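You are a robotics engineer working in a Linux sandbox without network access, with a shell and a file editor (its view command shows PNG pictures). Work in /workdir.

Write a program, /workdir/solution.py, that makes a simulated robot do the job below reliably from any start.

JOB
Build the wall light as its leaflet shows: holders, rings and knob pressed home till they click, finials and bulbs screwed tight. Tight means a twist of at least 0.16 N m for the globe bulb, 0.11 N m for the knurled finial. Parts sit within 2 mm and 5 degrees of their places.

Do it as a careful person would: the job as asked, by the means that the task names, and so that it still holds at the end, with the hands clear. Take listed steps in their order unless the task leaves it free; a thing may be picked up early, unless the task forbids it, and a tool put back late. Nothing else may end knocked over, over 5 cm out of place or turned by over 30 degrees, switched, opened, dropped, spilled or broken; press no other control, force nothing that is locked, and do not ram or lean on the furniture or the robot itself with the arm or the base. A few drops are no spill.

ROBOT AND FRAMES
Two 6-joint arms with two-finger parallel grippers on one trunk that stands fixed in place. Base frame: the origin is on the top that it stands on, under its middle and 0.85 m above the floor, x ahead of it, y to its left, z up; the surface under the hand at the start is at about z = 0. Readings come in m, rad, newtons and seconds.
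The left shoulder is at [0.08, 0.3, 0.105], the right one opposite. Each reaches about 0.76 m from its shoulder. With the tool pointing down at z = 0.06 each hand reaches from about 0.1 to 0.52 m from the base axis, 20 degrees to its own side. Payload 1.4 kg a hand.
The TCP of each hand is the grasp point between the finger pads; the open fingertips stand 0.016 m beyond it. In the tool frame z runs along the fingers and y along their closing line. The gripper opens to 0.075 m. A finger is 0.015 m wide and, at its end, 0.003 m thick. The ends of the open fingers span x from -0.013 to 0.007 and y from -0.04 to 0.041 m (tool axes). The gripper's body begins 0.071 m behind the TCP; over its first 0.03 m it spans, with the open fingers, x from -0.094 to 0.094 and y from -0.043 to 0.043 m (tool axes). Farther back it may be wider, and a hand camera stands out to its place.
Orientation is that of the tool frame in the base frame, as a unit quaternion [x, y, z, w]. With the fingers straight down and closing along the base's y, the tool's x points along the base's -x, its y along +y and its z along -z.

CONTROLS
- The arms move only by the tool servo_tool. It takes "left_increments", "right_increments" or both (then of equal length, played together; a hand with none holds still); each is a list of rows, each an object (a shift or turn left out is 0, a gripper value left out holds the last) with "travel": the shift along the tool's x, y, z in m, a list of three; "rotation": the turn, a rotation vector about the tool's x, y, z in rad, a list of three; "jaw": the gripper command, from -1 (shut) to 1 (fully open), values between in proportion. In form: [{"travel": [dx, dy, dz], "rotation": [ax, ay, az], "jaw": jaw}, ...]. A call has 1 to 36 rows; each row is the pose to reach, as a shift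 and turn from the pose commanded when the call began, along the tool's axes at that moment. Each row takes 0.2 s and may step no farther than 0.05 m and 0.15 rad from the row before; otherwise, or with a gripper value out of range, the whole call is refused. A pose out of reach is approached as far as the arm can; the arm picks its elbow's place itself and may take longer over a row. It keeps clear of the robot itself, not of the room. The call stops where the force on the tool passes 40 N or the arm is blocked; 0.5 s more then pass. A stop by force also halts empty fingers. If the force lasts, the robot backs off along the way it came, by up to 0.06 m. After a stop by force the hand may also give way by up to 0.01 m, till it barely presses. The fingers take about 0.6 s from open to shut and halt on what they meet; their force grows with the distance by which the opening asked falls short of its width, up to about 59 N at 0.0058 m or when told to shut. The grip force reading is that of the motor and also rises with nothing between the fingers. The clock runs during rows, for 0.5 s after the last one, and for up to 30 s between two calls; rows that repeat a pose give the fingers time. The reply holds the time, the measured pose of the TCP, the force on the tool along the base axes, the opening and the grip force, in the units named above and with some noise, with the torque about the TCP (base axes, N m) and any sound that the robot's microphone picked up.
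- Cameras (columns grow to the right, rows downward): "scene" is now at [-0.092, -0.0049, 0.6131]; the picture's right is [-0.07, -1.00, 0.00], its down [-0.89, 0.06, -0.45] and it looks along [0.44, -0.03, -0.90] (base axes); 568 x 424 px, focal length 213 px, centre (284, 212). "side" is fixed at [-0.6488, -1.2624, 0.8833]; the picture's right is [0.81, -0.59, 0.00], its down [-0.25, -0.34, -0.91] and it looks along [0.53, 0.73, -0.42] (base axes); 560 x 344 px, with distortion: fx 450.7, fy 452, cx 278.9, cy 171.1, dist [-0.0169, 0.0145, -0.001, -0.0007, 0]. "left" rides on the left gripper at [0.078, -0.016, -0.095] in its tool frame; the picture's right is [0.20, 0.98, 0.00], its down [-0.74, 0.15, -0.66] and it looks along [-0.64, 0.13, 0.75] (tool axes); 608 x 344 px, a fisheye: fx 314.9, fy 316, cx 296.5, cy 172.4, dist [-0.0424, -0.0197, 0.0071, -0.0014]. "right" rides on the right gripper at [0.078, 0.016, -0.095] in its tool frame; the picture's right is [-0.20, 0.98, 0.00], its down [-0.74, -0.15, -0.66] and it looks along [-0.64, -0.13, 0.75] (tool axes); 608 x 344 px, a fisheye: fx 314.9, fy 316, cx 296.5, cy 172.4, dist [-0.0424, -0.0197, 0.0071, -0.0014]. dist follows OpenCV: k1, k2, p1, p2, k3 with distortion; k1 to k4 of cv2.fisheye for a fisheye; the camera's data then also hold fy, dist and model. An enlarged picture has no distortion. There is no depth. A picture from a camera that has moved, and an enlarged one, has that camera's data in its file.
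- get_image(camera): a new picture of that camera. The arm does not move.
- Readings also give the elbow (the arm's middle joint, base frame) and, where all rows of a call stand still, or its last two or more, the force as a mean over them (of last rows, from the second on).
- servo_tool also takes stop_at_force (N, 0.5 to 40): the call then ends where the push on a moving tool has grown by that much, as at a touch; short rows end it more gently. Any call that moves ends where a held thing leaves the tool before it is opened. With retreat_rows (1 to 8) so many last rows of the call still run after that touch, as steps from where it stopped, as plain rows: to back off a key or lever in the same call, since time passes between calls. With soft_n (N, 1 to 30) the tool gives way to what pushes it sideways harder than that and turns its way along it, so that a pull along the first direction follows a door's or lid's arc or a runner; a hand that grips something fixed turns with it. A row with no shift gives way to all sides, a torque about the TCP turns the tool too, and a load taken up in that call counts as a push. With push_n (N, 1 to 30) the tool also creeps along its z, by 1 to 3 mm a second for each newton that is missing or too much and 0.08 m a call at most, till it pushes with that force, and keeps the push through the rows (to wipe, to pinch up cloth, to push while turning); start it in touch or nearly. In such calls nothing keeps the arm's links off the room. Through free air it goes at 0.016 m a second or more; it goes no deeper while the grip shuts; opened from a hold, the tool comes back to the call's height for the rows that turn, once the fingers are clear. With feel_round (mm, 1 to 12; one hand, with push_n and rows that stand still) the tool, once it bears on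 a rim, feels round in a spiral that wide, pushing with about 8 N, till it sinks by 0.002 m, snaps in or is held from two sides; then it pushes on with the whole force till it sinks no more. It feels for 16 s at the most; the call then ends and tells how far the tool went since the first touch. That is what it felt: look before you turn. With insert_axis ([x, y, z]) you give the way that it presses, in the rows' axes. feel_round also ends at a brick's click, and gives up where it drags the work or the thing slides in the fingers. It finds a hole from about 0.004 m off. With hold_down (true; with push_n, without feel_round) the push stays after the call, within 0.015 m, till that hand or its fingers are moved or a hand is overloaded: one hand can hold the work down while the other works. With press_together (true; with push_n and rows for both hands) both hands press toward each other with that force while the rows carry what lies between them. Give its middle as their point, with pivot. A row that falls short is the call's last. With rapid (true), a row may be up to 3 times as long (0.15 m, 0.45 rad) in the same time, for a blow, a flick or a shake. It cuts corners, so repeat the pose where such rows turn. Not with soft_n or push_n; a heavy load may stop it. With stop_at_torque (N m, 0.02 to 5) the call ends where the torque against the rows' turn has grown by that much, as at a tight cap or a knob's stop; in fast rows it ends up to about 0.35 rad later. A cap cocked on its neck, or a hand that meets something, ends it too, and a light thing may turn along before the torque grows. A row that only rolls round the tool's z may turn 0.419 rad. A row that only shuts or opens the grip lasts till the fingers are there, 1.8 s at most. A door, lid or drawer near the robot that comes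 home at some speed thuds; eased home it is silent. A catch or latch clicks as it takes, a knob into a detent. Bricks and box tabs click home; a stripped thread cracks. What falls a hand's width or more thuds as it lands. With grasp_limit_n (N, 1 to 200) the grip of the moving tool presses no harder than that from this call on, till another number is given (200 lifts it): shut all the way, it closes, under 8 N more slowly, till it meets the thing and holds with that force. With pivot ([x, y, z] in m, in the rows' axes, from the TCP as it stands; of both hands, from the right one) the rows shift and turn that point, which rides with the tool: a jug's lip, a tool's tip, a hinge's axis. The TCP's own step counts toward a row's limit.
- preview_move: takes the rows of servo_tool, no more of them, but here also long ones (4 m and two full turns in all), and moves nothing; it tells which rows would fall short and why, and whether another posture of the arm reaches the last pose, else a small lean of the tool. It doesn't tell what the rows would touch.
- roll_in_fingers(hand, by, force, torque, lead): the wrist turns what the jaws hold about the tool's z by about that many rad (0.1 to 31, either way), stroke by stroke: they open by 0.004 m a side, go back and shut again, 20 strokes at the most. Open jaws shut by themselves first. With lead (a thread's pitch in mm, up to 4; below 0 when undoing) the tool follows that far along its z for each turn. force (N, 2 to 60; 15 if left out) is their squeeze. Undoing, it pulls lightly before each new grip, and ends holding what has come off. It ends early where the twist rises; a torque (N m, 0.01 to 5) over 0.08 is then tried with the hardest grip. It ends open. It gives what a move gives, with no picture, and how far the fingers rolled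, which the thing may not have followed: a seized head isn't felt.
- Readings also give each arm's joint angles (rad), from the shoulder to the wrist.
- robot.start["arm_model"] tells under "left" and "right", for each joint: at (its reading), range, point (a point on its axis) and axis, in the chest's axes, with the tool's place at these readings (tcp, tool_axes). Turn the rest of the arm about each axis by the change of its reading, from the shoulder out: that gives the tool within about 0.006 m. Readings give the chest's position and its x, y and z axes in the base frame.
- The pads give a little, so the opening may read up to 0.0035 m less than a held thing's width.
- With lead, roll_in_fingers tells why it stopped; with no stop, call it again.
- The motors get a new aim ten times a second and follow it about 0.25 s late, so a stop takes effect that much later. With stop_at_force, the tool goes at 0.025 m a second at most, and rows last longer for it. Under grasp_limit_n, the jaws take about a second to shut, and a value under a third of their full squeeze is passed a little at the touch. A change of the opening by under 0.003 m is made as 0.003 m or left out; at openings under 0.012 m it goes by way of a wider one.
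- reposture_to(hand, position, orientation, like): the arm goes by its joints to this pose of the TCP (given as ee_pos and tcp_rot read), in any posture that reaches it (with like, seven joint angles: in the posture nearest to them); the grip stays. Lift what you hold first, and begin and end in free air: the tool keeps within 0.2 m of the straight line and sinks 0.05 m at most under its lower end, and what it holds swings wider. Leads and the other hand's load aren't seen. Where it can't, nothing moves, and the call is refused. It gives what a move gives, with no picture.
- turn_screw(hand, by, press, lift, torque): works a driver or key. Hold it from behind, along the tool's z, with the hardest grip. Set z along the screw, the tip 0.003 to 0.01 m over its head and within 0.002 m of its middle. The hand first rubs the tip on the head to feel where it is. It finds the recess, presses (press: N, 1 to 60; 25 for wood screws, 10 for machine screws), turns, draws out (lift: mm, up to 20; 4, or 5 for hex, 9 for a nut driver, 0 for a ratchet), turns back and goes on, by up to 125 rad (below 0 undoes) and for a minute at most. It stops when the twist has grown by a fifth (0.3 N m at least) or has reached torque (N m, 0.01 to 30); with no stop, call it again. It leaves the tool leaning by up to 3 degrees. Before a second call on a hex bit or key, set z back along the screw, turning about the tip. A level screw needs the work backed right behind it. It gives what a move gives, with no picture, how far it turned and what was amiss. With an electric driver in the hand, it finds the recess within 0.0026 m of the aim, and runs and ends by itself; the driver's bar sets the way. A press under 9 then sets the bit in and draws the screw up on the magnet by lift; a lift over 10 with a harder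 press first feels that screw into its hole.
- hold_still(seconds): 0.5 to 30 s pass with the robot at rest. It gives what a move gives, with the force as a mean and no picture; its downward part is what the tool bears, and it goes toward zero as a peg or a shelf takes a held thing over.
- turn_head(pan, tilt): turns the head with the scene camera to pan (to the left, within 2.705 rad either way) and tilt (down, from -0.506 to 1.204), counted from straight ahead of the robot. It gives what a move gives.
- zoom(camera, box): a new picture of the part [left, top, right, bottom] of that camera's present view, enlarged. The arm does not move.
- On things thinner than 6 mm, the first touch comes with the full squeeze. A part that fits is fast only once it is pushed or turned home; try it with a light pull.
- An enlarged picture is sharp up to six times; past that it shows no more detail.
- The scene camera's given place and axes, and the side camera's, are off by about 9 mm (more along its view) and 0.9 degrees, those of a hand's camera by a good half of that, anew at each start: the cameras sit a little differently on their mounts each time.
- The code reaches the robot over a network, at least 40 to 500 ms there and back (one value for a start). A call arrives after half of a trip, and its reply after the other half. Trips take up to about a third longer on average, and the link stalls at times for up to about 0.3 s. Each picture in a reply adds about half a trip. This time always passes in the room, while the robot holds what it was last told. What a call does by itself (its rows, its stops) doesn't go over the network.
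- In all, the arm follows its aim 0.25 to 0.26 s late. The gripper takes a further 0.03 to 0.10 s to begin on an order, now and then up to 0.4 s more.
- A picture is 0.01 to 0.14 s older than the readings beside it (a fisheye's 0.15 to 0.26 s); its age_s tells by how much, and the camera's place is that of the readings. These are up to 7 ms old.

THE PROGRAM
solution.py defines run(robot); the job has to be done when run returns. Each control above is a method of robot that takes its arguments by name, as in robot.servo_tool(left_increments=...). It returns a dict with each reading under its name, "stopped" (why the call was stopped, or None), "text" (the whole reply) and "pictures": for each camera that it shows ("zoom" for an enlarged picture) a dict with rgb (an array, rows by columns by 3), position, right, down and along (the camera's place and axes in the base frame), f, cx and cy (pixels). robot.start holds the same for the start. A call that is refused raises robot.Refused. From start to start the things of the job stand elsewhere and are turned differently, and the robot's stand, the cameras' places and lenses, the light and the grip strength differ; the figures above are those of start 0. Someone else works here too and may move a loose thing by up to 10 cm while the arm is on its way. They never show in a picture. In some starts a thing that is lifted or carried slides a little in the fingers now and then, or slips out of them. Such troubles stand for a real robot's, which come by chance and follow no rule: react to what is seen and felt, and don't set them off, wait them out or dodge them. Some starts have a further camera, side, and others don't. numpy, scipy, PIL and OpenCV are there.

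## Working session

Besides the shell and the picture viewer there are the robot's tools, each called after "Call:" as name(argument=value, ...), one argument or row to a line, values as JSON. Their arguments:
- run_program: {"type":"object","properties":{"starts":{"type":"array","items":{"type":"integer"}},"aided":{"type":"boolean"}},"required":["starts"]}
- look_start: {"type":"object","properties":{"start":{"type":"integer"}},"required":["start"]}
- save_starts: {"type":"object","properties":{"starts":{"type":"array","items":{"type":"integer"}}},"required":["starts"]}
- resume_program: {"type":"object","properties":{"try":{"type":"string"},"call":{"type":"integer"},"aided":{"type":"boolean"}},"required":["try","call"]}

Start 0 reads:
time_s: 0.0
left_ee_pos: [0.3978, 0.2938, 0.1137]
left_tcp_rot: [0.002, 1.0, -0.006, -0.006]
left_ft_force: [0.3, -0.4, 0.2]
left_ft_torque: [0.0, 0.0, 0.0]
left_opening: 0.075
left_grip_force: 0.1
left_joint angles: [0.012, 0.442, 0.0, 1.332, 1.381, 1.559, 0.009]
left_elbow: [0.193, 0.2979, 0.344]
right_ee_pos: [0.3984, -0.2951, 0.1187]
right_tcp_rot: [0.0, 1.0, 0.004, -0.013]
right_ft_force: [-0.6, 0.5, 0.2]
right_ft_torque: [0.0, -0.05, 0.0]
right_opening: 0.075
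right_grip_force: 0.0
right_joint angles: [0.009, 0.459, 0.0, 1.288, 1.421, 1.564, 0.01]
right_elbow: [0.1971, -0.2989, 0.3419]
chest position: [0.0001, 0.0001, 0.1051]
chest axes: [[1.0, 0.0, 0.0], [0.0, 1.0, 0.0], [0.0, 0.0, 1.0]]
head pan, tilt: [-0.072, 1.11]
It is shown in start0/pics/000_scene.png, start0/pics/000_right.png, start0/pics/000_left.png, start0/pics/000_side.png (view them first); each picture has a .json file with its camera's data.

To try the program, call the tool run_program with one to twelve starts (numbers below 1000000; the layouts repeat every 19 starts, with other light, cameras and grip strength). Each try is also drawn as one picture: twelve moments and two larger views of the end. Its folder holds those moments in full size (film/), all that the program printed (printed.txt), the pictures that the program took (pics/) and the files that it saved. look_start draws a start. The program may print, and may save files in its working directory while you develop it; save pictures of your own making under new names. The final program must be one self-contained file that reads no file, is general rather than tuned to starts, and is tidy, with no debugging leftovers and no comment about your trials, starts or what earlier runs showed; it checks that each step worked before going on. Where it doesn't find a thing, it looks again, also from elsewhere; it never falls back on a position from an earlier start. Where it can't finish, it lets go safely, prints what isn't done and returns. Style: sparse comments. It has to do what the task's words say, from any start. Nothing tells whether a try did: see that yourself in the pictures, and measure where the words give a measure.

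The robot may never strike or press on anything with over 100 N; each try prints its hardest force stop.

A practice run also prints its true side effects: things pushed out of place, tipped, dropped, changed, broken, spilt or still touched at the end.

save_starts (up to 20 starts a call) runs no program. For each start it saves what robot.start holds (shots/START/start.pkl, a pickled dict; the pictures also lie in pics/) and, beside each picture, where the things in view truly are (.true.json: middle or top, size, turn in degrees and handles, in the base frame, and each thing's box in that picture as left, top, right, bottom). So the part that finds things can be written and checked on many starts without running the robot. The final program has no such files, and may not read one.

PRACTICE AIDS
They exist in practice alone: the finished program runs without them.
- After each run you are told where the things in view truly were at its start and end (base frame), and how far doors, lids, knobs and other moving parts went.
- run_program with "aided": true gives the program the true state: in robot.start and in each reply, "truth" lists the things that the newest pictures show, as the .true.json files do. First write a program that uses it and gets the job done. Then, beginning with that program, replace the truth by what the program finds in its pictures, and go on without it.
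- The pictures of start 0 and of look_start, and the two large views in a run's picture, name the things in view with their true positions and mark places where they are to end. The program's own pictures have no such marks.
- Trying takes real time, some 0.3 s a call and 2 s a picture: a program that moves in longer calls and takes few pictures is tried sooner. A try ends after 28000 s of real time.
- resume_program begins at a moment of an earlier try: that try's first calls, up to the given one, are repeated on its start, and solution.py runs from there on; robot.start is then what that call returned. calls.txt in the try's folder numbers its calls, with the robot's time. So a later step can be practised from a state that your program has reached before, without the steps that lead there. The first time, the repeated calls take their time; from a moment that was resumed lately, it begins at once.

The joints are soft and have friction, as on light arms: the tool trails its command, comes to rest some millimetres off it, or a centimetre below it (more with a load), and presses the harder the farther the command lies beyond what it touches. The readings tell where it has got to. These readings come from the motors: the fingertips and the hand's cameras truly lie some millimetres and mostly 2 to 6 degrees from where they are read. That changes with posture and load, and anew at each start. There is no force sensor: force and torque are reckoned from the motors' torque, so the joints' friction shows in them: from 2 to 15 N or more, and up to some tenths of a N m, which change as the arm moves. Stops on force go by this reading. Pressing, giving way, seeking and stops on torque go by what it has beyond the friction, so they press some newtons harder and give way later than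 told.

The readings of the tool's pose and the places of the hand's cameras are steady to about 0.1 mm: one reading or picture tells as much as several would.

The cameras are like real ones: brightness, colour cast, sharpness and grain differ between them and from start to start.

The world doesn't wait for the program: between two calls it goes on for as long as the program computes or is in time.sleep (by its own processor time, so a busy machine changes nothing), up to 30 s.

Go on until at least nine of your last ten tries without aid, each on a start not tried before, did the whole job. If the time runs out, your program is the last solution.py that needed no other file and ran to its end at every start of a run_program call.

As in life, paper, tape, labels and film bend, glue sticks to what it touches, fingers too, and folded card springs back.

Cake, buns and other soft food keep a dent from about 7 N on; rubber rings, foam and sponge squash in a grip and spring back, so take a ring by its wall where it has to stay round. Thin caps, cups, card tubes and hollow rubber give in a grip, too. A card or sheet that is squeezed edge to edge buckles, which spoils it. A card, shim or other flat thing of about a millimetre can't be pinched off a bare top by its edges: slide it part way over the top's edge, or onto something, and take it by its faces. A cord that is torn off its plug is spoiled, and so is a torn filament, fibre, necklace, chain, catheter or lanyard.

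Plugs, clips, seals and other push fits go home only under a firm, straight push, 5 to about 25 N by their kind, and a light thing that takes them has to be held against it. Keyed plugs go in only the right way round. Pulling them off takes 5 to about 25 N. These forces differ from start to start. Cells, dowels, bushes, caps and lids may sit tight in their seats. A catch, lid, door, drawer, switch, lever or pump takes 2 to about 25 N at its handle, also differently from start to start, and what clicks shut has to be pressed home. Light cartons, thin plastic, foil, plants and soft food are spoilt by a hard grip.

```bash
cd /workdir; ls -laR . | head -60; cat start0/pics/*.json; nproc; free -g; python3 -V
```

```text
.:
total 16
drwxr-xr-x  4 agent agent 4096 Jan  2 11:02 .
drwxr-xr-x 22 root  root  4096 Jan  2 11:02 ..
drwxr-xr-x  2 agent agent 4096 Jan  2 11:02 pics
drwxr-xr-x  3 agent agent 4096 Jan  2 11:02 start0

./pics:
total 8
drwxr-xr-x 2 agent agent 4096 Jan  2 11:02 .
drwxr-xr-x 4 agent agent 4096 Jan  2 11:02 ..

./start0:
total 12
drwxr-xr-x 3 agent agent 4096 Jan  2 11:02 .
drwxr-xr-x 4 agent agent 4096 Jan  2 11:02 ..
drwxr-xr-x 2 agent agent 4096 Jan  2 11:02 pics

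./start0/pics:
total 1384
drwxr-xr-x 2 agent agent   4096 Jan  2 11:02 .
drwxr-xr-x 3 agent agent   4096 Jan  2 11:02 ..
-rw-r--r-- 1 agent agent    276 Jan  1  1970 000_left.json
-rw-r--r-- 1 agent agent 334887 Jan  1  1970 000_left.png
-rw-r--r-- 1 agent agent    276 Jan  1  1970 000_right.json
-rw-r--r-- 1 agent agent 311389 Jan  1  1970 000_right.png
-rw-r--r-- 1 agent agent    199 Jan  1  1970 000_scene.json
-rw-r--r-- 1 agent agent 391059 Jan  1  1970 000_scene.png
-rw-r--r-- 1 agent agent    276 Jan  1  1970 000_side.json
-rw-r--r-- 1 agent agent 344998 Jan  1  1970 000_side.png
{"position": [0.3202, 0.2792, 0.2097], "right": [-0.1995, 0.9799, -0.0096], "down": [0.7475, 0.1585, 0.645], "along": [0.6336, 0.1215, -0.7641], "f": 314.9, "cx": 296.5, "cy": 172.4, "fy": 316.0, "dist": [-0.0424, -0.0197, 0.0071, -0.0014], "model": "fisheye", "age_s": 0.217}{"position": [0.3225, -0.2795, 0.2157], "right": [0.2041, 0.979, 0.0012], "down": [0.7553, -0.1581, 0.636], "along": [0.6229, -0.1289, -0.7717], "f": 314.9, "cx": 296.5, "cy": 172.4, "fy": 316.0, "dist": [-0.0424, -0.0197, 0.0071, -0.0014], "model": "fisheye", "age_s": 0.233}{"position": [-0.092, -0.0049, 0.6131], "right": [-0.0713, -0.9975, 0.0], "down": [-0.8932, 0.0639, -0.4451], "along": [0.444, -0.0317, -0.8955], "f": 213.0, "cx": 284.0, "cy": 212.0, "age_s": 0.099}{"position": [-0.6488, -1.2624, 0.8833], "right": [0.81, -0.5864, 0.0], "down": [-0.2465, -0.3405, -0.9074], "along": [0.5321, 0.735, -0.4203], "f": 450.7, "cx": 278.9, "cy": 171.1, "fy": 452.0, "dist": [-0.0169, 0.0145, -0.001, -0.0007, 0], "model": "radial", "age_s": 0.119}2
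               total        used        free      shared  buff/cache   available
Mem:               3           0           3           0           0           3
Swap:              0           0           0
Python 3.13.15
```

View /workdir/start0/pics/000_scene.png

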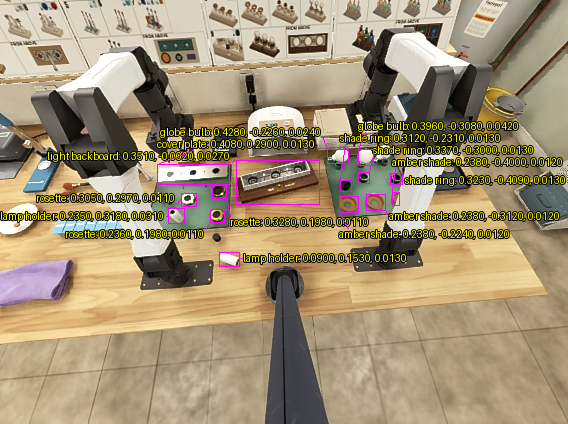

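View /workdir/start0/pics/000_right.png

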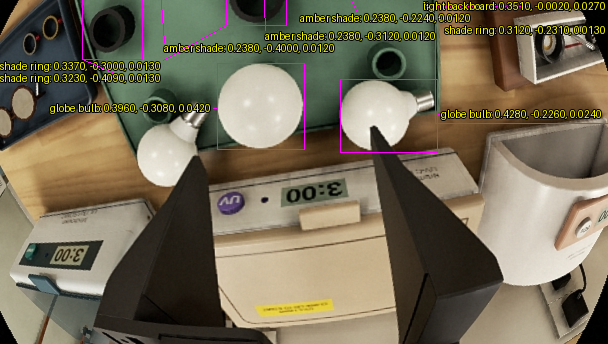

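View /workdir/start0/pics/000_left.png

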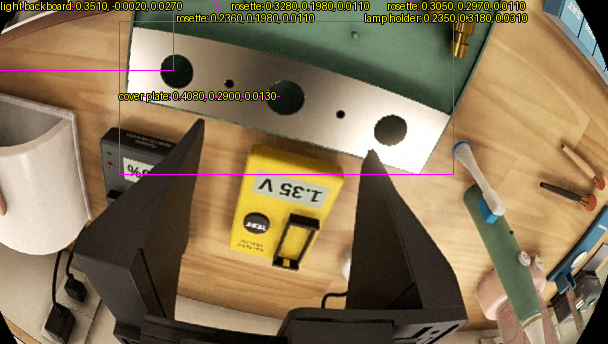

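View /workdir/start0/pics/000_side.png

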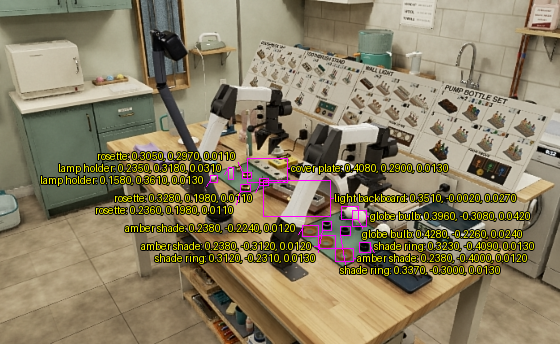

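Call:
save_starts(
  starts=[0,1,2,3,4,5,6,7,8,9,10,11,12,13,14,15,16,17,18],
)

```text
shots/0: start.pkl, pics/000_scene.true.json, pics/000_right.true.json, pics/000_left.true.json, pics/000_side.true.json
shots/1: start.pkl, pics/000_scene.true.json, pics/000_right.true.json, pics/000_left.true.json, pics/000_side.true.json
shots/2: start.pkl, pics/000_scene.true.json, pics/000_right.true.json, pics/000_left.true.json, pics/000_side.true.json
shots/3: start.pkl, pics/000_scene.true.json, pics/000_right.true.json, pics/000_left.true.json, pics/000_side.true.json
shots/4: start.pkl, pics/000_scene.true.json, pics/000_right.true.json, pics/000_left.true.json, pics/000_side.true.json
shots/5: start.pkl, pics/000_scene.true.json, pics/000_right.true.json, pics/000_left.true.json, pics/000_side.true.json
shots/6: start.pkl, pics/000_scene.true.json, pics/000_right.true.json, pics/000_left.true.json, pics/000_side.true.json
shots/7: start.pkl, pics/000_scene.true.json, pics/000_right.true.json, pics/000_left.true.json, pics/000_side.true.json
shots/8: start.pkl, pics/000_scene.true.json, pics/000_right.true.json, pics/000_left.true.json, pics/000_side.true.json
shots/9: start.pkl, pics/000_scene.true.json, pics/000_right.true.json, pics/000_left.true.json, pics/000_side.true.json
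shots/10: start.pkl, pics/000_scene.true.json, pics/000_right.true.json, pics/000_left.true.json, pics/000_side.true.json
shots/11: start.pkl, pics/000_scene.true.json, pics/000_right.true.json, pics/000_left.true.json, pics/000_side.true.json
shots/12: start.pkl, pics/000_scene.true.json, pics/000_right.true.json, pics/000_left.true.json, pics/000_side.true.json
shots/13: start.pkl, pics/000_scene.true.json, pics/000_right.true.json, pics/000_left.true.json, pics/000_side.true.json
shots/14: start.pkl, pics/000_scene.true.json, pics/000_right.true.json, pics/000_left.true.json, pics/000_side.true.json
shots/15: start.pkl, pics/000_scene.true.json, pics/000_right.true.json, pics/000_left.true.json, pics/000_side.true.json
shots/16: start.pkl, pics/000_scene.true.json, pics/000_right.true.json, pics/000_left.true.json, pics/000_side.true.json
shots/17: start.pkl, pics/000_scene.true.json, pics/000_right.true.json, pics/000_left.true.json, pics/000_side.true.json
shots/18: start.pkl, pics/000_scene.true.json, pics/000_right.true.json, pics/000_left.true.json, pics/000_side.true.json
```

```bash
cd /workdir; cat > solution.py <<'E'
import numpy as np
def run(robot):
    print({k:(v if k not in('pictures',) else list(v)) for k,v in robot.start.items()})
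    r=robot.turn_head(pan=0.0,tilt=0.45)
    print(r.keys(), r['text'])
    r=robot.get_image(camera='scene')
    print(r['text'])
    for box in ([0,100,190,260],[140,100,330,260],[260,100,450,260],[378,100,568,260]):
        robot.zoom(camera='scene',box=box)
E
python3 -c "import numpy,scipy,cv2,PIL;print(numpy.__version__,scipy.__version__,cv2.__version__,PIL.__version__)"; pip list 2>/dev/null; which gcc g++ cc clang
```

```text
2.3.5 1.16.1 4.12.0 12.3.0which: no gcc in (/usr/local/sbin:/usr/local/bin:/usr/sbin:/usr/bin:/sbin:/bin)
which: no g++ in (/usr/local/sbin:/usr/local/bin:/usr/sbin:/usr/bin:/sbin:/bin)
which: no cc in (/usr/local/sbin:/usr/local/bin:/usr/sbin:/usr/bin:/sbin:/bin)
which: no clang in (/usr/local/sbin:/usr/local/bin:/usr/sbin:/usr/bin:/sbin:/bin)
```

Call:
run_program(
  starts=[0],
  aided=true,
)

```text
start 0: the program ran to its end; ended at 4 s after 6 calls; force stops 0; side effects: none; picture: runs/002_start0/film.png
truly, at the start (base frame, m): light backboard middle [0.351, -0.002, 0.027], turned -78.0 degrees; rosette middle [0.328, 0.198, 0.011], turned 145.0 degrees; amber shade middle [0.238, -0.224, 0.012], turned -90.0 degrees; rosette middle [0.305, 0.297, 0.011], turned 105.0 degrees; amber shade middle [0.238, -0.312, 0.012], turned -90.0 degrees; rosette middle [0.236, 0.198, 0.011], turned -114.0 degrees; amber shade middle [0.238, -0.4, 0.012], turned -90.0 degrees; cover plate middle [0.408, 0.29, 0.013], turned -90.0 degrees; lamp holder middle [0.09, 0.153, 0.013], turned 66.0 degrees; shade ring middle [0.312, -0.231, 0.013], turned -163.0 degrees; globe bulb middle [0.428, -0.226, 0.024], turned 28.0 degrees; lamp holder middle [0.158, 0.361, 0.013], turned 125.0 degrees; shade ring middle [0.337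, -0.3, 0.013], turned -175.0 degrees; globe bulb middle [0.396, -0.308, 0.042], turned -90.0 degrees; lamp holder middle [0.235, 0.318, 0.031], turned -90.0 degrees; shade ring middle [0.323, -0.409, 0.013], turned 26.0 degrees
truly, at the end (base frame, m): light backboard middle [0.351, -0.002, 0.027], turned -78.0 degrees; rosette middle [0.328, 0.198, 0.011], turned 145.0 degrees; amber shade middle [0.238, -0.224, 0.012], turned -90.0 degrees; rosette middle [0.305, 0.297, 0.011], turned 105.0 degrees; amber shade middle [0.238, -0.312, 0.012], turned -90.0 degrees; rosette middle [0.236, 0.198, 0.011], turned -114.0 degrees; amber shade middle [0.238, -0.4, 0.012], turned -90.0 degrees; cover plate middle [0.408, 0.29, 0.013], turned -90.0 degrees; shade ring middle [0.312, -0.231, 0.013], turned -163.0 degrees; globe bulb middle [0.428, -0.226, 0.024], turned 28.0 degrees; lamp holder middle [0.158, 0.361, 0.013], turned 125.0 degrees; shade ring middle [0.337, -0.3, 0.013], turned -175.0 degrees; globe bulb middle [0.396, -0.308, 0.042], turned -90.0 degrees; lamp holder middle [0.235, 0.318, 0.031], turned -90.0 degrees; shade ring middle [0.323, -0.409, 0.013], turned 26.0 degrees; globe bulb middle [0.422, -0.384, 0.025], turned 71.0 degrees
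 [-1.53589, 1.53589], [0.03491, 3.10669], [-2.05949, 2.05949]], 'point': [[0.06, 0.3, -0.0409], [0.08, 0.2997, 0.0], [0.08, 0.2997, 0.0], [0.1928, 0.2984, 0.2387], [0.4448, 0.2954, 0.2482], [0.4834, 0.2949, 0.1737], [0.4434, 0.295, 0.1389]], 'axis': [[0.0, 0.0, -1.0], [0.012, 0.9999, 0.0], [0.0, 0.0, 0.0], [0.012, 0.9999, 0.0], [0.012, 0.9999, 0.0], [0.9999, -0.012, -0.0126], [0.0127, 0.0115, 0.9999]], 'slides': [False, False, False, False, False, False, False], 'tcp': [0.3978, 0.2936, 0.0085], 'tool_axes': [[-0.9999, 0.0027, 0.0127], [0.0026, 0.9999, -0.0116], [-0.0127, -0.0115, -0.9999]]}, 'right': {'at': [0.00942, 0.45902, 0.0, 1.28788, 1.42052, 1.56312, 0.00977], 'range': [[-2.58309, 3.01942], [-1.53589, 2.05949], [0.0, 0.0], [0.03491, 3.05433], [-1.53589, 1.53589], [0.03491, 3.10669], [-2.05949, 2.05949]], 'point': [[0.06, -0.3, -0.0409], [0.08, -0.2998, 0.0], [0.08, -0.2998, 0.0], [0.197, -0.2987, 0.2367], [0.4487, -0.2963, 0.2529], [0.4863, -0.296, 0.1779], [0.4459, -0.2961, 0.1436]], 'axis': [[0.0, 0.0, 1.0], [-0.0094, 1.0, 0.0], [0.0, 0.0, 0.0], [-0.0094, 1.0, 0.0], [-0.0094, 1.0, 0.0], [-0.9996, -0.0094, 0.0258], [-0.0259, 0.0074, -0.9996]], 'slides': [False, False, False, False, False, False, False], 'tcp': [0.3985, -0.2951, 0.0138], 'tool_axes': [[-0.9997, 0.0004, 0.0259], [0.0006, 1.0, 0.0074], [-0.0259, 0.0074, -0.9996]]}}}
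dict_keys(['stopped', 'text', 'time_s', 'left_ee_pos', 'left_tcp_rot', 'left_ft_force', 'left_ft_torque', 'left_opening', 'left_grip_force', 'left_joint angles', 'left_elbow', 'right_ee_pos', 'right_tcp_rot', 'right_ft_force', 'right_ft_torque', 'right_opening', 'right_grip_force', 'right_joint angles', 'right_elbow', 'chest position', 'chest axes', 'head pan, tilt', 'truth', 'pictures']) time_s: 1.6
left_ee_pos: [0.3978, 0.2938, 0.1137]
left_tcp_rot: [0.002, 1.0, -0.006, -0.006]
left_ft_force: [0.5, -0.4, 1.2]
left_ft_torque: [-0.03, 0.01, 0.02]
left_opening: 0.075
left_grip_force: 0.1
left_joint angles: [0.012, 0.442, 0.0, 1.332, 1.381, 1.559, 0.009]
left_elbow: [0.193, 0.2979, 0.344]
right_ee_pos: [0.3984, -0.2951, 0.1187]
right_tcp_rot: [0.0, 1.0, 0.004, -0.013]
right_ft_force: [-0.7, 0.1, -0.4]
right_ft_torque: [0.01, -0.03, -0.04]
right_opening: 0.075
right_grip_force: 0.1
right_joint angles: [0.009, 0.459, 0.0, 1.288, 1.421, 1.564, 0.01]
right_elbow: [0.1971, -0.2989, 0.3419]
chest position: [0.0001, 0.0001, 0.1051]
chest axes: [[1.0, 0.0, 0.0], [0.0, 1.0, 0.0], [0.0, 0.0, 1.0]]
head pan, tilt: [0.002, 0.449]
taken
```

```bash
cd /workdir; ls -R runs/002_start0; cat runs/002_start0/calls.txt; head -c 6000 runs/002_start0/printed.txt; echo; cat shots/0/pics/000_scene.true.json; ls shots/0 shots/0/pics
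```

```text
runs/002_start0:
calls.txt
film
film.png
pics
printed.txt
solution.py

runs/002_start0/film:
00_0s.png
01_0s.png
02_0s.png
03_2s.png
04_2s.png
05_2s.png
06_2s.png
07_2s.png
08_2s.png
09_4s.png
10_4s.png
11_4s.png

runs/002_start0/pics:
000_left.json
000_left.png
000_right.json
000_right.png
000_scene.json
000_scene.png
000_side.json
000_side.png
002_scene.json
002_scene.png
003_zoom.json
003_zoom.png
004_zoom.json
004_zoom.png
005_zoom.json
005_zoom.png
006_zoom.json
006_zoom.png
1 1.6 s turn_head
2 1.8 s get_image
3 2.2 s zoom
4 2.5 s zoom
5 3.0 s zoom
6 3.4 s zoom
{'stopped': None, 'text': 'time_s: 0.0\nleft_ee_pos: [0.3978, 0.2938, 0.1137]\nleft_tcp_rot: [0.002, 1.0, -0.006, -0.006]\nleft_ft_force: [0.3, -0.4, 0.2]\nleft_ft_torque: [0.0, 0.0, 0.0]\nleft_opening: 0.075\nleft_grip_force: 0.1\nleft_joint angles: [0.012, 0.442, 0.0, 1.332, 1.381, 1.559, 0.009]\nleft_elbow: [0.193, 0.2979, 0.344]\nright_ee_pos: [0.3984, -0.2951, 0.1187]\nright_tcp_rot: [0.0, 1.0, 0.004, -0.013]\nright_ft_force: [-0.6, 0.5, 0.2]\nright_ft_torque: [0.0, -0.05, 0.0]\nright_opening: 0.075\nright_grip_force: 0.0\nright_joint angles: [0.009, 0.459, 0.0, 1.288, 1.421, 1.564, 0.01]\nright_elbow: [0.1971, -0.2989, 0.3419]\nchest position: [0.0001, 0.0001, 0.1051]\nchest axes: [[1.0, 0.0, 0.0], [0.0, 1.0, 0.0], [0.0, 0.0, 1.0]]\nhead pan, tilt: [-0.072, 1.11]', 'time_s': 0.0, 'left_ee_pos': [0.3978, 0.2938, 0.1137], 'left_tcp_rot': [0.002, 1.0, -0.006, -0.006], 'left_ft_force': [0.3, -0.4, 0.2], 'left_ft_torque': [0.0, 0.0, 0.0], 'left_opening': 0.075, 'left_grip_force': 0.1, 'left_joint angles': [0.012, 0.442, 0.0, 1.332, 1.381, 1.559, 0.009], 'left_elbow': [0.193, 0.2979, 0.344], 'right_ee_pos': [0.3984, -0.2951, 0.1187], 'right_tcp_rot': [0.0, 1.0, 0.004, -0.013], 'right_ft_force': [-0.6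, 0.5, 0.2], 'right_ft_torque': [0.0, -0.05, 0.0], 'right_opening': 0.075, 'right_grip_force': 0.0, 'right_joint angles': [0.009, 0.459, 0.0, 1.288, 1.421, 1.564, 0.01], 'right_elbow': [0.1971, -0.2989, 0.3419], 'chest position': [0.0001, 0.0001, 0.1051], 'chest axes': [[1.0, 0.0, 0.0], [0.0, 1.0, 0.0], [0.0, 0.0, 1.0]], 'head pan, tilt': [-0.072, 1.11], 'truth': [{'name': 'light backboard', 'centre': [0.351, -0.002, 0.027], 'size': [0.27, 0.1, 0.053], 'yaw': -78.0, 'tilt': 0, 'foot_top_z': [0.0, 0.053]}, {'name': 'rosette', 'centre': [0.328, 0.198, 0.011], 'size': [0.044, 0.044, 0.012], 'yaw': 145.0, 'tilt': 0, 'foot_top_z': [0.005, 0.017]}, {'name': 'amber shade', 'centre': [0.238, -0.224, 0.012], 'size': [0.058, 0.058, 0.014], 'yaw': -90.0, 'tilt': 0, 'foot_top_z': [0.005, 0.019]}, {'name': 'rosette', 'centre': [0.305, 0.297, 0.011], 'size': [0.044, 0.044, 0.012], 'yaw': 105.0, 'tilt': 0, 'foot_top_z': [0.005, 0.017]}, {'name': 'amber shade', 'centre': [0.238, -0.312, 0.012], 'size': [0.058, 0.058, 0.014], 'yaw': -90.0, 'tilt': 0, 'foot_top_z': [0.005, 0.019]}, {'name': 'rosette', 'centre': [0.236, 0.198, 0.011], 'size': [0.044, 0.044, 0.012], 'yaw': -114.0, 'tilt': 0, 'foot_top_z': [0.005, 0.017]}, {'name': 'amber shade', 'centre': [0.238, -0.4, 0.012], 'size': [0.058, 0.058, 0.014], 'yaw': -90.0, 'tilt': 0, 'foot_top_z': [0.005, 0.019]}, {'name': 'cover plate', 'centre': [0.408, 0.29, 0.013], 'size': [0.24, 0.056, 0.016], 'yaw': -90.0, 'tilt': 0, 'foot_top_z': [0.005, 0.021]}, {'name': 'lamp holder', 'centre': [0.09, 0.153, 0.013], 'size': [0.025, 0.025, 0.051], 'yaw': 66.0, 'tilt': 90, 'foot_top_z': [0.0, 0.025]}, {'name': 'shade ring', 'centre': [0.312, -0.231, 0.013], 'size': [0.034, 0.034, 0.016], 'yaw': -163.0, 'tilt': 0, 'foot_top_z': [0.005, 0.021]}, {'name':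 'globe bulb', 'centre': [0.428, -0.226, 0.024], 'size': [0.048, 0.048, 0.074], 'yaw': 28.0, 'tilt': 71, 'foot_top_z': [-0.019, 0.068]}, {'name': 'lamp holder', 'centre': [0.158, 0.361, 0.013], 'size': [0.025, 0.025, 0.051], 'yaw': 125.0, 'tilt': 90, 'foot_top_z': [0.0, 0.025]}, {'name': 'shade ring', 'centre': [0.337, -0.3, 0.013], 'size': [0.034, 0.034, 0.016], 'yaw': -175.0, 'tilt': 0, 'foot_top_z': [0.005, 0.021]}, {'name': 'globe bulb', 'centre': [0.396, -0.308, 0.042], 'size': [0.048, 0.048, 0.074], 'yaw': -90.0, 'tilt': 0, 'foot_top_z': [0.005, 0.079]}, {'name': 'lamp holder', 'centre': [0.235, 0.318, 0.031], 'size': [0.025, 0.025, 0.051], 'yaw': -90.0, 'tilt': 0, 'foot_top_z': [0.005, 0.056]}, {'name': 'shade ring', 'centre': [0.323, -0.409, 0.013], 'size': [0.034, 0.034, 0.016], 'yaw': 26.0, 'tilt': 0, 'foot_top_z': [0.005, 0.021]}], 'pictures': ['scene', 'right', 'left', 'side'], 'arm_model': {'left': {'at': [0.01204, 0.44139, 0.00017, 1.33204, 1.38073, 1.5591, 0.00925], 'range': [[-2.58309, 3.01942], [-1.53589, 2.05949], [0.0, 0.0], [0.03491, 3.05433], [-1.53589, 1.53589], [0.03491, 3.10669], [-2.05949, 2.05949]], 'point': [[0.06, 0.3, -0.0409], [0.08, 0.2997, 0.0], [0.08, 0.2997, 0.0], [0.1928, 0.2984, 0.2387], [0.4448, 0.2954, 0.2482], [0.4834, 0.2949, 0.1737], [0.4434, 0.295, 0.1389]], 'axis': [[0.0, 0.0, -1.0], [0.012, 0.9999, 0.0], [0.0, 0.0, 0.0], [0.012, 0.9999, 0.0], [0.012, 0.9999, 0.0], [0.9999, -0.012, -0.0126], [0.0127, 0.0115, 0.9999]], 'slides': [False, False, False, False, False, False, False], 'tcp': [0.3978, 0.2936, 0.0085], 'tool_axes': [[-0.9999, 0.0027, 0.0127], [0.0026, 0.9999, -0.0116], [-0.0127, -0.0115, -0.9999]]}, 'right': {'at': [0.00942, 0.45902, 0.0, 1.28788, 1.42052, 1.56312, 0.00977], 'range': [[-2.58309, 3.01942], [-1.53589, 2.05949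], [0.0, 0.0], [0.03491, 3.05433], [-1.53589, 1.53589], [0.03491, 3.10669], [-2.05949, 2.05949]], 'point': [[0.06, -0.3, -0.0409], [0.08, -0.2998, 0.0], [0.08, -0.2998, 0.0], [0.197, -0.2987, 0.2367], [0.4487, -0.2963, 0.2529], [0.4863, -0.296, 0.1779], [0.4459, -0.2961, 0.1436]], 'axis': [[0.0, 0.0, 1.0], [-0.0094, 1.0, 0.0], [0.0, 0.0, 0.0], [-0.0094, 1.0, 0.0], [-0.0094, 1.0, 0.0], [-0.9996, -0.0094, 0.0258], [-0.0259, 0.0074, -0.9996]], 'slides': [False, False, False, False, False, False, False], 'tcp': [0.3985, -0.2951, 0.0138], 'tool_axes': [[-0.9997, 0.0004, 0.0259], [0.0006, 1.0, 0.0074], [-0.0259, 0.0074, -0.9996]]}}}
dict_keys(['stopped', 'text', 'time_s', 'left_ee_pos', 'left_tcp_rot', 'left_ft_force', 'left_ft_torque', 'left_opening', 'left_grip_force', 'left_joint angles', 'left_elbow', 'right_ee_pos', 'right_tcp_rot', 'right_ft_force', 'right_ft_torque', 'right_opening', 'right_grip_force', 'right_joint angles', 'right_elbow', 'chest position', 'chest axes', 'head pan, tilt', 'truth', 'pictures']) time_s: 1.6
left_ee_pos: [0.3978, 0.2938, 0.1137]
left_tcp_rot: [0.002, 1.0, -0.006, -0.006]
left_ft_force: [0.5, -0.4, 1.2]
left_ft_torque: [-0.03, 
{"time_s": 0.0, "things": [{"name": "light backboard", "centre": [0.351, -0.002, 0.027], "size": [0.27, 0.1, 0.053], "yaw": -78.0, "tilt": 0, "foot_top_z": [0.0, 0.053], "box": [236, 160, 319, 204]}, {"name": "rosette", "centre": [0.328, 0.198, 0.011], "size": [0.044, 0.044, 0.012], "yaw": 145.0, "tilt": 0, "foot_top_z": [0.005, 0.017], "box": [212, 185, 226, 198]}, {"name": "amber shade", "centre": [0.238, -0.224, 0.012], "size": [0.058, 0.058, 0.014], "yaw": -90.0, "tilt": 0, "foot_top_z": [0.005, 0.019], "box": [339, 196, 358, 212]}, {"name": "rosette", "centre": [0.305, 0.297, 0.011], "size": [0.044, 0.044, 0.012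], "yaw": 105.0, "tilt": 0, "foot_top_z": [0.005, 0.017], "box": [181, 193, 196, 206]}, {"name": "amber shade", "centre": [0.238, -0.312, 0.012], "size": [0.058, 0.058, 0.014], "yaw": -90.0, "tilt": 0, "foot_top_z": [0.005, 0.019], "box": [366, 194, 385, 210]}, {"name": "rosette", "centre": [0.236, 0.198, 0.011], "size": [0.044, 0.044, 0.012], "yaw": -114.0, "tilt": 0, "foot_top_z": [0.005, 0.017], "box": [210, 209, 224, 222]}, {"name": "amber shade", "centre": [0.238, -0.4, 0.012], "size": [0.058, 0.058, 0.014], "yaw": -90.0, "tilt": 0, "foot_top_z": [0.005, 0.019], "box": [392, 192, 399, 205]}, {"name": "cover plate", "centre": [0.408, 0.29, 0.013], "size": [0.24, 0.056, 0.016], "yaw": -90.0, "tilt": 0, "foot_top_z": [0.005, 0.021], "box": [157, 164, 229, 184]}, {"name": "lamp holder", "centre": [0.09, 0.153, 0.013], "size": [0.025, 0.025, 0.051], "yaw": 66.0, "tilt": 90, "foot_top_z": [0.0, 0.025], "box": [219, 252, 239, 266]}, {"name": "shade ring", "centre": [0.312, -0.231, 0.013], "size": [0.034, 0.034, 0.016], "yaw": -163.0, "tilt": 0, "foot_top_z": [0.005, 0.021], "box": [340, 180, 351, 191]}, {"name": "globe bulb", "centre": [0.428, -0.226, 0.024], "size": [0.048, 0.048, 0.074], "yaw": 28.0, "tilt": 71, "foot_top_z": [-0.019, 0.068], "box": [327, 149, 348, 163]}, {"name": "lamp holder", "centre": [0.158, 0.361, 0.013], "size": [0.025, 0.025, 0.051], "yaw": 125.0, "tilt": 90, "foot_top_z": [0.0, 0.025]}, {"name": "shade ring", "centre": [0.337, -0.3, 0.013], "size": [0.034, 0.034, 0.016], "yaw": -175.0, "tilt": 0, "foot_top_z": [0.005, 0.021], "box": [358, 172, 369, 183]}, {"name": "globe bulb", "centre": [0.396, -0.308, 0.042], "size": [0.048, 0.048, 0.074], "yaw": -90.0, "tilt": 0, "foot_top_z": [0.005, 0.079], "box": [358, 149, 373, 165]}, {"name": "lamp holder",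 "centre": [0.235, 0.318, 0.031], "size": [0.025, 0.025, 0.051], "yaw": -90.0, "tilt": 0, "foot_top_z": [0.005, 0.056], "box": [168, 208, 184, 223]}, {"name": "shade ring", "centre": [0.323, -0.409, 0.013], "size": [0.034, 0.034, 0.016], "yaw": 26.0, "tilt": 0, "foot_top_z": [0.005, 0.021], "box": [390, 173, 402, 184]}]}shots/0:
pics
start.pkl

shots/0/pics:
000_left.json
000_left.png
000_left.true.json
000_right.json
000_right.png
000_right.true.json
000_scene.json
000_scene.png
000_scene.true.json
000_side.json
000_side.png
000_side.true.json
```

View /workdir/runs/002_start0/film.png

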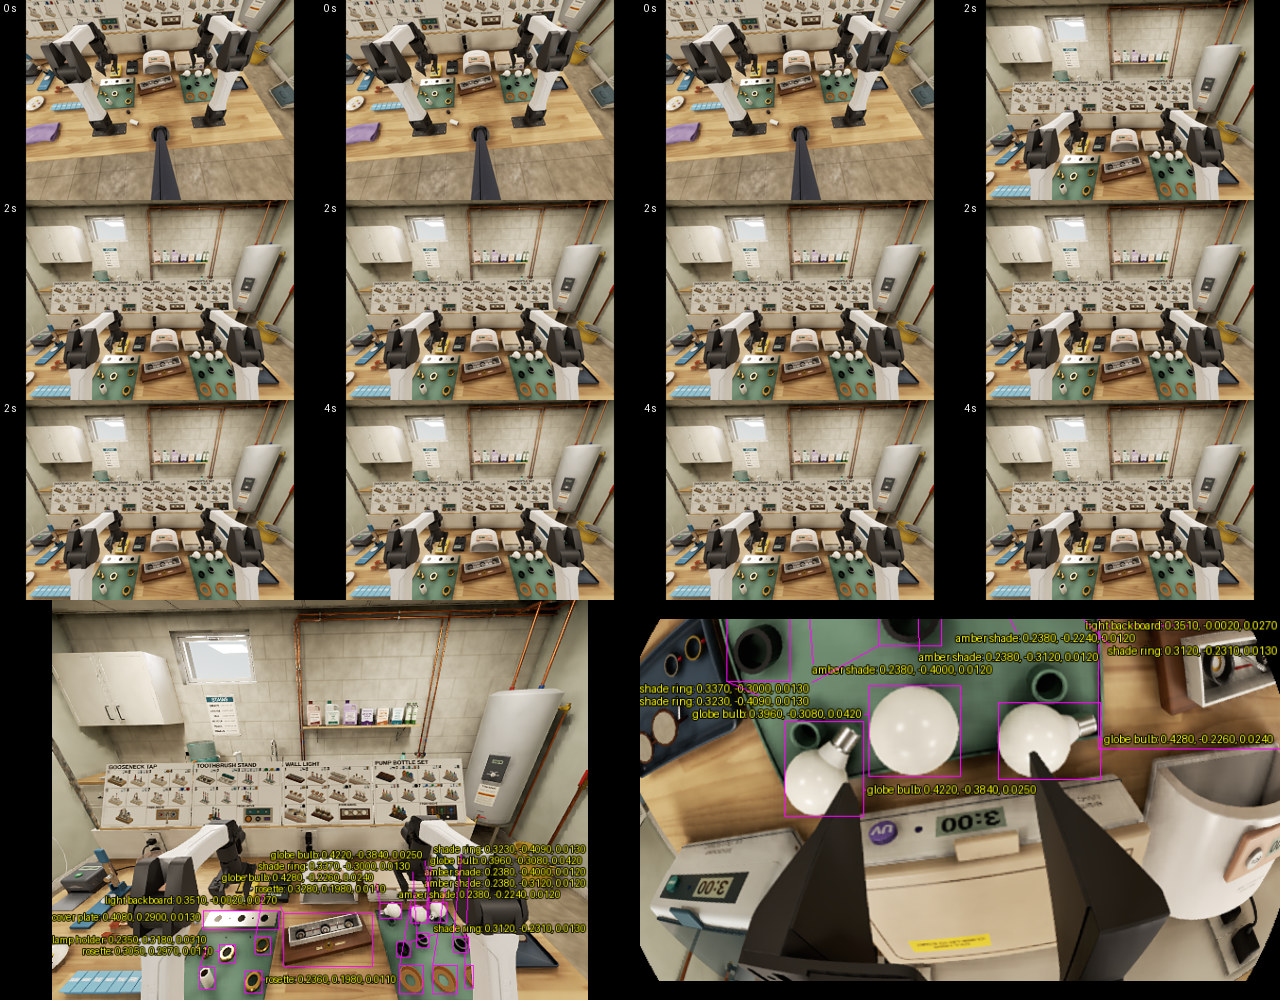

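```bash
cd /workdir; cat > solution.py <<'E'
import numpy as np
def run(robot):
    r=robot.turn_head(pan=-0.07,tilt=0.45)
    r=robot.get_image(camera='scene')
    for box in ([228,165,340,249],[228,170,284,212],[270,170,326,212],[228,200,284,242],[270,200,326,242]):
        r=robot.zoom(camera='scene',box=box)
        print({k:(v if k!='rgb' else v.shape) for k,v in r['pictures']['zoom'].items()})
    r=robot.turn_head(pan=0,tilt=0.95)
    r=robot.get_image(camera='scene')
    for box in ([220,170,330,252],[130,170,240,252],[320,170,430,252],[130,230,260,320]):
        r=robot.zoom(camera='scene',box=box)
E
cat runs/002_start0/pics/004_zoom.json
```

```text
{"position": [-0.0565, 0.0001, 0.6719], "right": [0.0014, -1.0, 0.0], "down": [-0.434, -0.0006, -0.9009], "along": [0.9009, 0.0013, -0.434], "f": 564.3, "cx": 413.9, "cy": 296.8, "age_s": 0.113}
```

Call:
run_program(
  starts=[0],
  aided=true,
)

```text
start 0: the program ran to its end; ended at 7 s after 13 calls; force stops 0; side effects: none; picture: runs/003_start0/film.png
truly, at the start (base frame, m): light backboard middle [0.351, -0.002, 0.027], turned -78.0 degrees; rosette middle [0.328, 0.198, 0.011], turned 145.0 degrees; amber shade middle [0.238, -0.224, 0.012], turned -90.0 degrees; rosette middle [0.305, 0.297, 0.011], turned 105.0 degrees; amber shade middle [0.238, -0.312, 0.012], turned -90.0 degrees; rosette middle [0.236, 0.198, 0.011], turned -114.0 degrees; amber shade middle [0.238, -0.4, 0.012], turned -90.0 degrees; cover plate middle [0.408, 0.29, 0.013], turned -90.0 degrees; lamp holder middle [0.09, 0.153, 0.013], turned 66.0 degrees; shade ring middle [0.312, -0.231, 0.013], turned -163.0 degrees; globe bulb middle [0.428, -0.226, 0.024], turned 28.0 degrees; lamp holder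 middle [0.158, 0.361, 0.013], turned 125.0 degrees; shade ring middle [0.337, -0.3, 0.013], turned -175.0 degrees; globe bulb middle [0.396, -0.308, 0.042], turned -90.0 degrees; lamp holder middle [0.235, 0.318, 0.031], turned -90.0 degrees; shade ring middle [0.323, -0.409, 0.013], turned 26.0 degrees
truly, at the end (base frame, m): light backboard middle [0.351, -0.002, 0.027], turned -78.0 degrees; rosette middle [0.328, 0.198, 0.011], turned 145.0 degrees; amber shade middle [0.238, -0.224, 0.012], turned -90.0 degrees; rosette middle [0.305, 0.297, 0.011], turned 105.0 degrees; amber shade middle [0.238, -0.312, 0.012], turned -90.0 degrees; rosette middle [0.236, 0.198, 0.011], turned -114.0 degrees; amber shade middle [0.238, -0.4, 0.012], turned -90.0 degrees; cover plate middle [0.408, 0.29, 0.013], turned -90.0 degrees; lamp holder middle [0.09, 0.153, 0.013], turned 66.0 degrees; shade ring middle [0.312, -0.231, 0.013], turned -163.0 degrees; globe bulb middle [0.428, -0.226, 0.024], turned 28.0 degrees; lamp holder middle [0.158, 0.361, 0.013], turned 125.0 degrees; shade ring middle [0.337, -0.3, 0.013], turned -175.0 degrees; globe bulb middle [0.396, -0.308, 0.042], turned -90.0 degrees; lamp holder middle [0.235, 0.318, 0.031], turned -90.0 degrees; shade ring middle [0.323, -0.409, 0.013], turned 26.0 degrees
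{'position': array([-0.0568, -0.0074,  0.6718]), 'right': array([-0.0713, -0.9975,  0.    ]), 'down': array([-0.4342,  0.031 , -0.9003]), 'along': array([ 0.898 , -0.0642, -0.4353]), 'f': 1074.9, 'cx': 284.0, 'cy': 237.2, 'age_s': 0.094, 'rgb': (424, 568, 3)}
{'position': array([-0.0568, -0.0074,  0.6718]), 'right': array([-0.0713, -0.9975,  0.    ]), 'down': array([-0.4342,  0.031 , -0.9003]), 'along': array([ 0.898 , -0.0642, -0.4353]), 'f': 2149.9, 'cx': 566.7, 'cy': 424.0, 'age_s': 0.113, 'rgb': (424, 568, 3)}
{'position': array([-0.0568, -0.0074,  0.6718]), 'right': array([-0.0713, -0.9975,  0.    ]), 'down': array([-0.4342,  0.031 , -0.9003]), 'along': array([ 0.898 , -0.0642, -0.4353]), 'f': 2149.9, 'cx': 142.7, 'cy': 424.0, 'age_s': 0.118, 'rgb': (424, 568, 3)}
{'position': array([-0.0568, -0.0074,  0.6718]), 'right': array([-0.0713, -0.9975,  0.    ]), 'down': array([-0.4342,  0.031 , -0.9003]), 'along': array([ 0.898 , -0.0642, -0.4353]), 'f': 2149.9, 'cx': 566.7, 'cy': 121.1, 'age_s': 0.099, 'rgb': (424, 568, 3)}
{'position': array([-0.0568, -0.0074,  0.6718]), 'right': array([-0.0713, -0.9975,  0.    ]), 'down': array([-0.4342,  0.031 , -0.9003]), 'along': array([ 0.898 , -0.0642, -0.4353]), 'f': 2149.9, 'cx': 142.7, 'cy': 121.1, 'age_s': 0.108, 'rgb': (424, 568, 3)}
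```

View /workdir/runs/003_start0/pics/003_zoom.png

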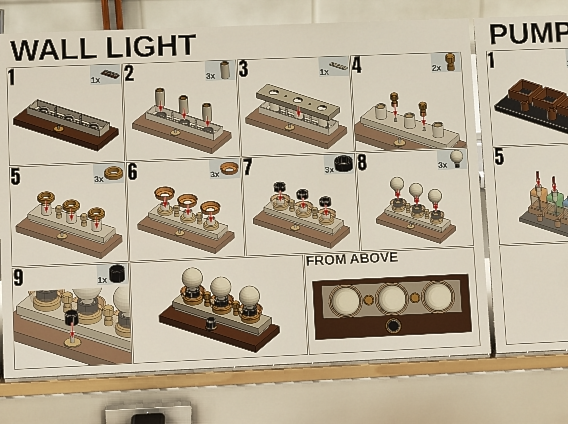

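```bash
cd /workdir; mkdir -p tmp; cat > mont.py <<'E'
import sys
from PIL import Image, ImageDraw
def mont(files,out,cols=2,scale=1.0,label=True):
    ims=[Image.open(f).convert('RGB') for f in files]
    ims=[i.resize((int(i.width*scale),int(i.height*scale)),Image.LANCZOS) if scale!=1 else i for i in ims]
    w=max(i.width for i in ims);h=max(i.height for i in ims)
    rows=(len(ims)+cols-1)//cols
    M=Image.new('RGB',(w*cols,h*rows))
    d=ImageDraw.Draw(M)
    for k,i in enumerate(ims):
        M.paste(i,(k%cols*w,k//cols*h))
        if label: d.text((k%cols*w+3,k//cols*h+3),'/'.join(files[k].replace('/pics','').split('/')[-2:]),fill=(255,0,255))
    M.save(out)
if __name__=='__main__':
    mont(sys.argv[4:],sys.argv[1],int(sys.argv[2]),float(sys.argv[3]))
E
python3 mont.py tmp/a.png 2 1.3 runs/003_start0/pics/00[4-7]_zoom.png;python3 mont.py tmp/b.png 2 1.3 runs/003_start0/pics/01[0-3]_zoom.png
```

```text
(no output)
```

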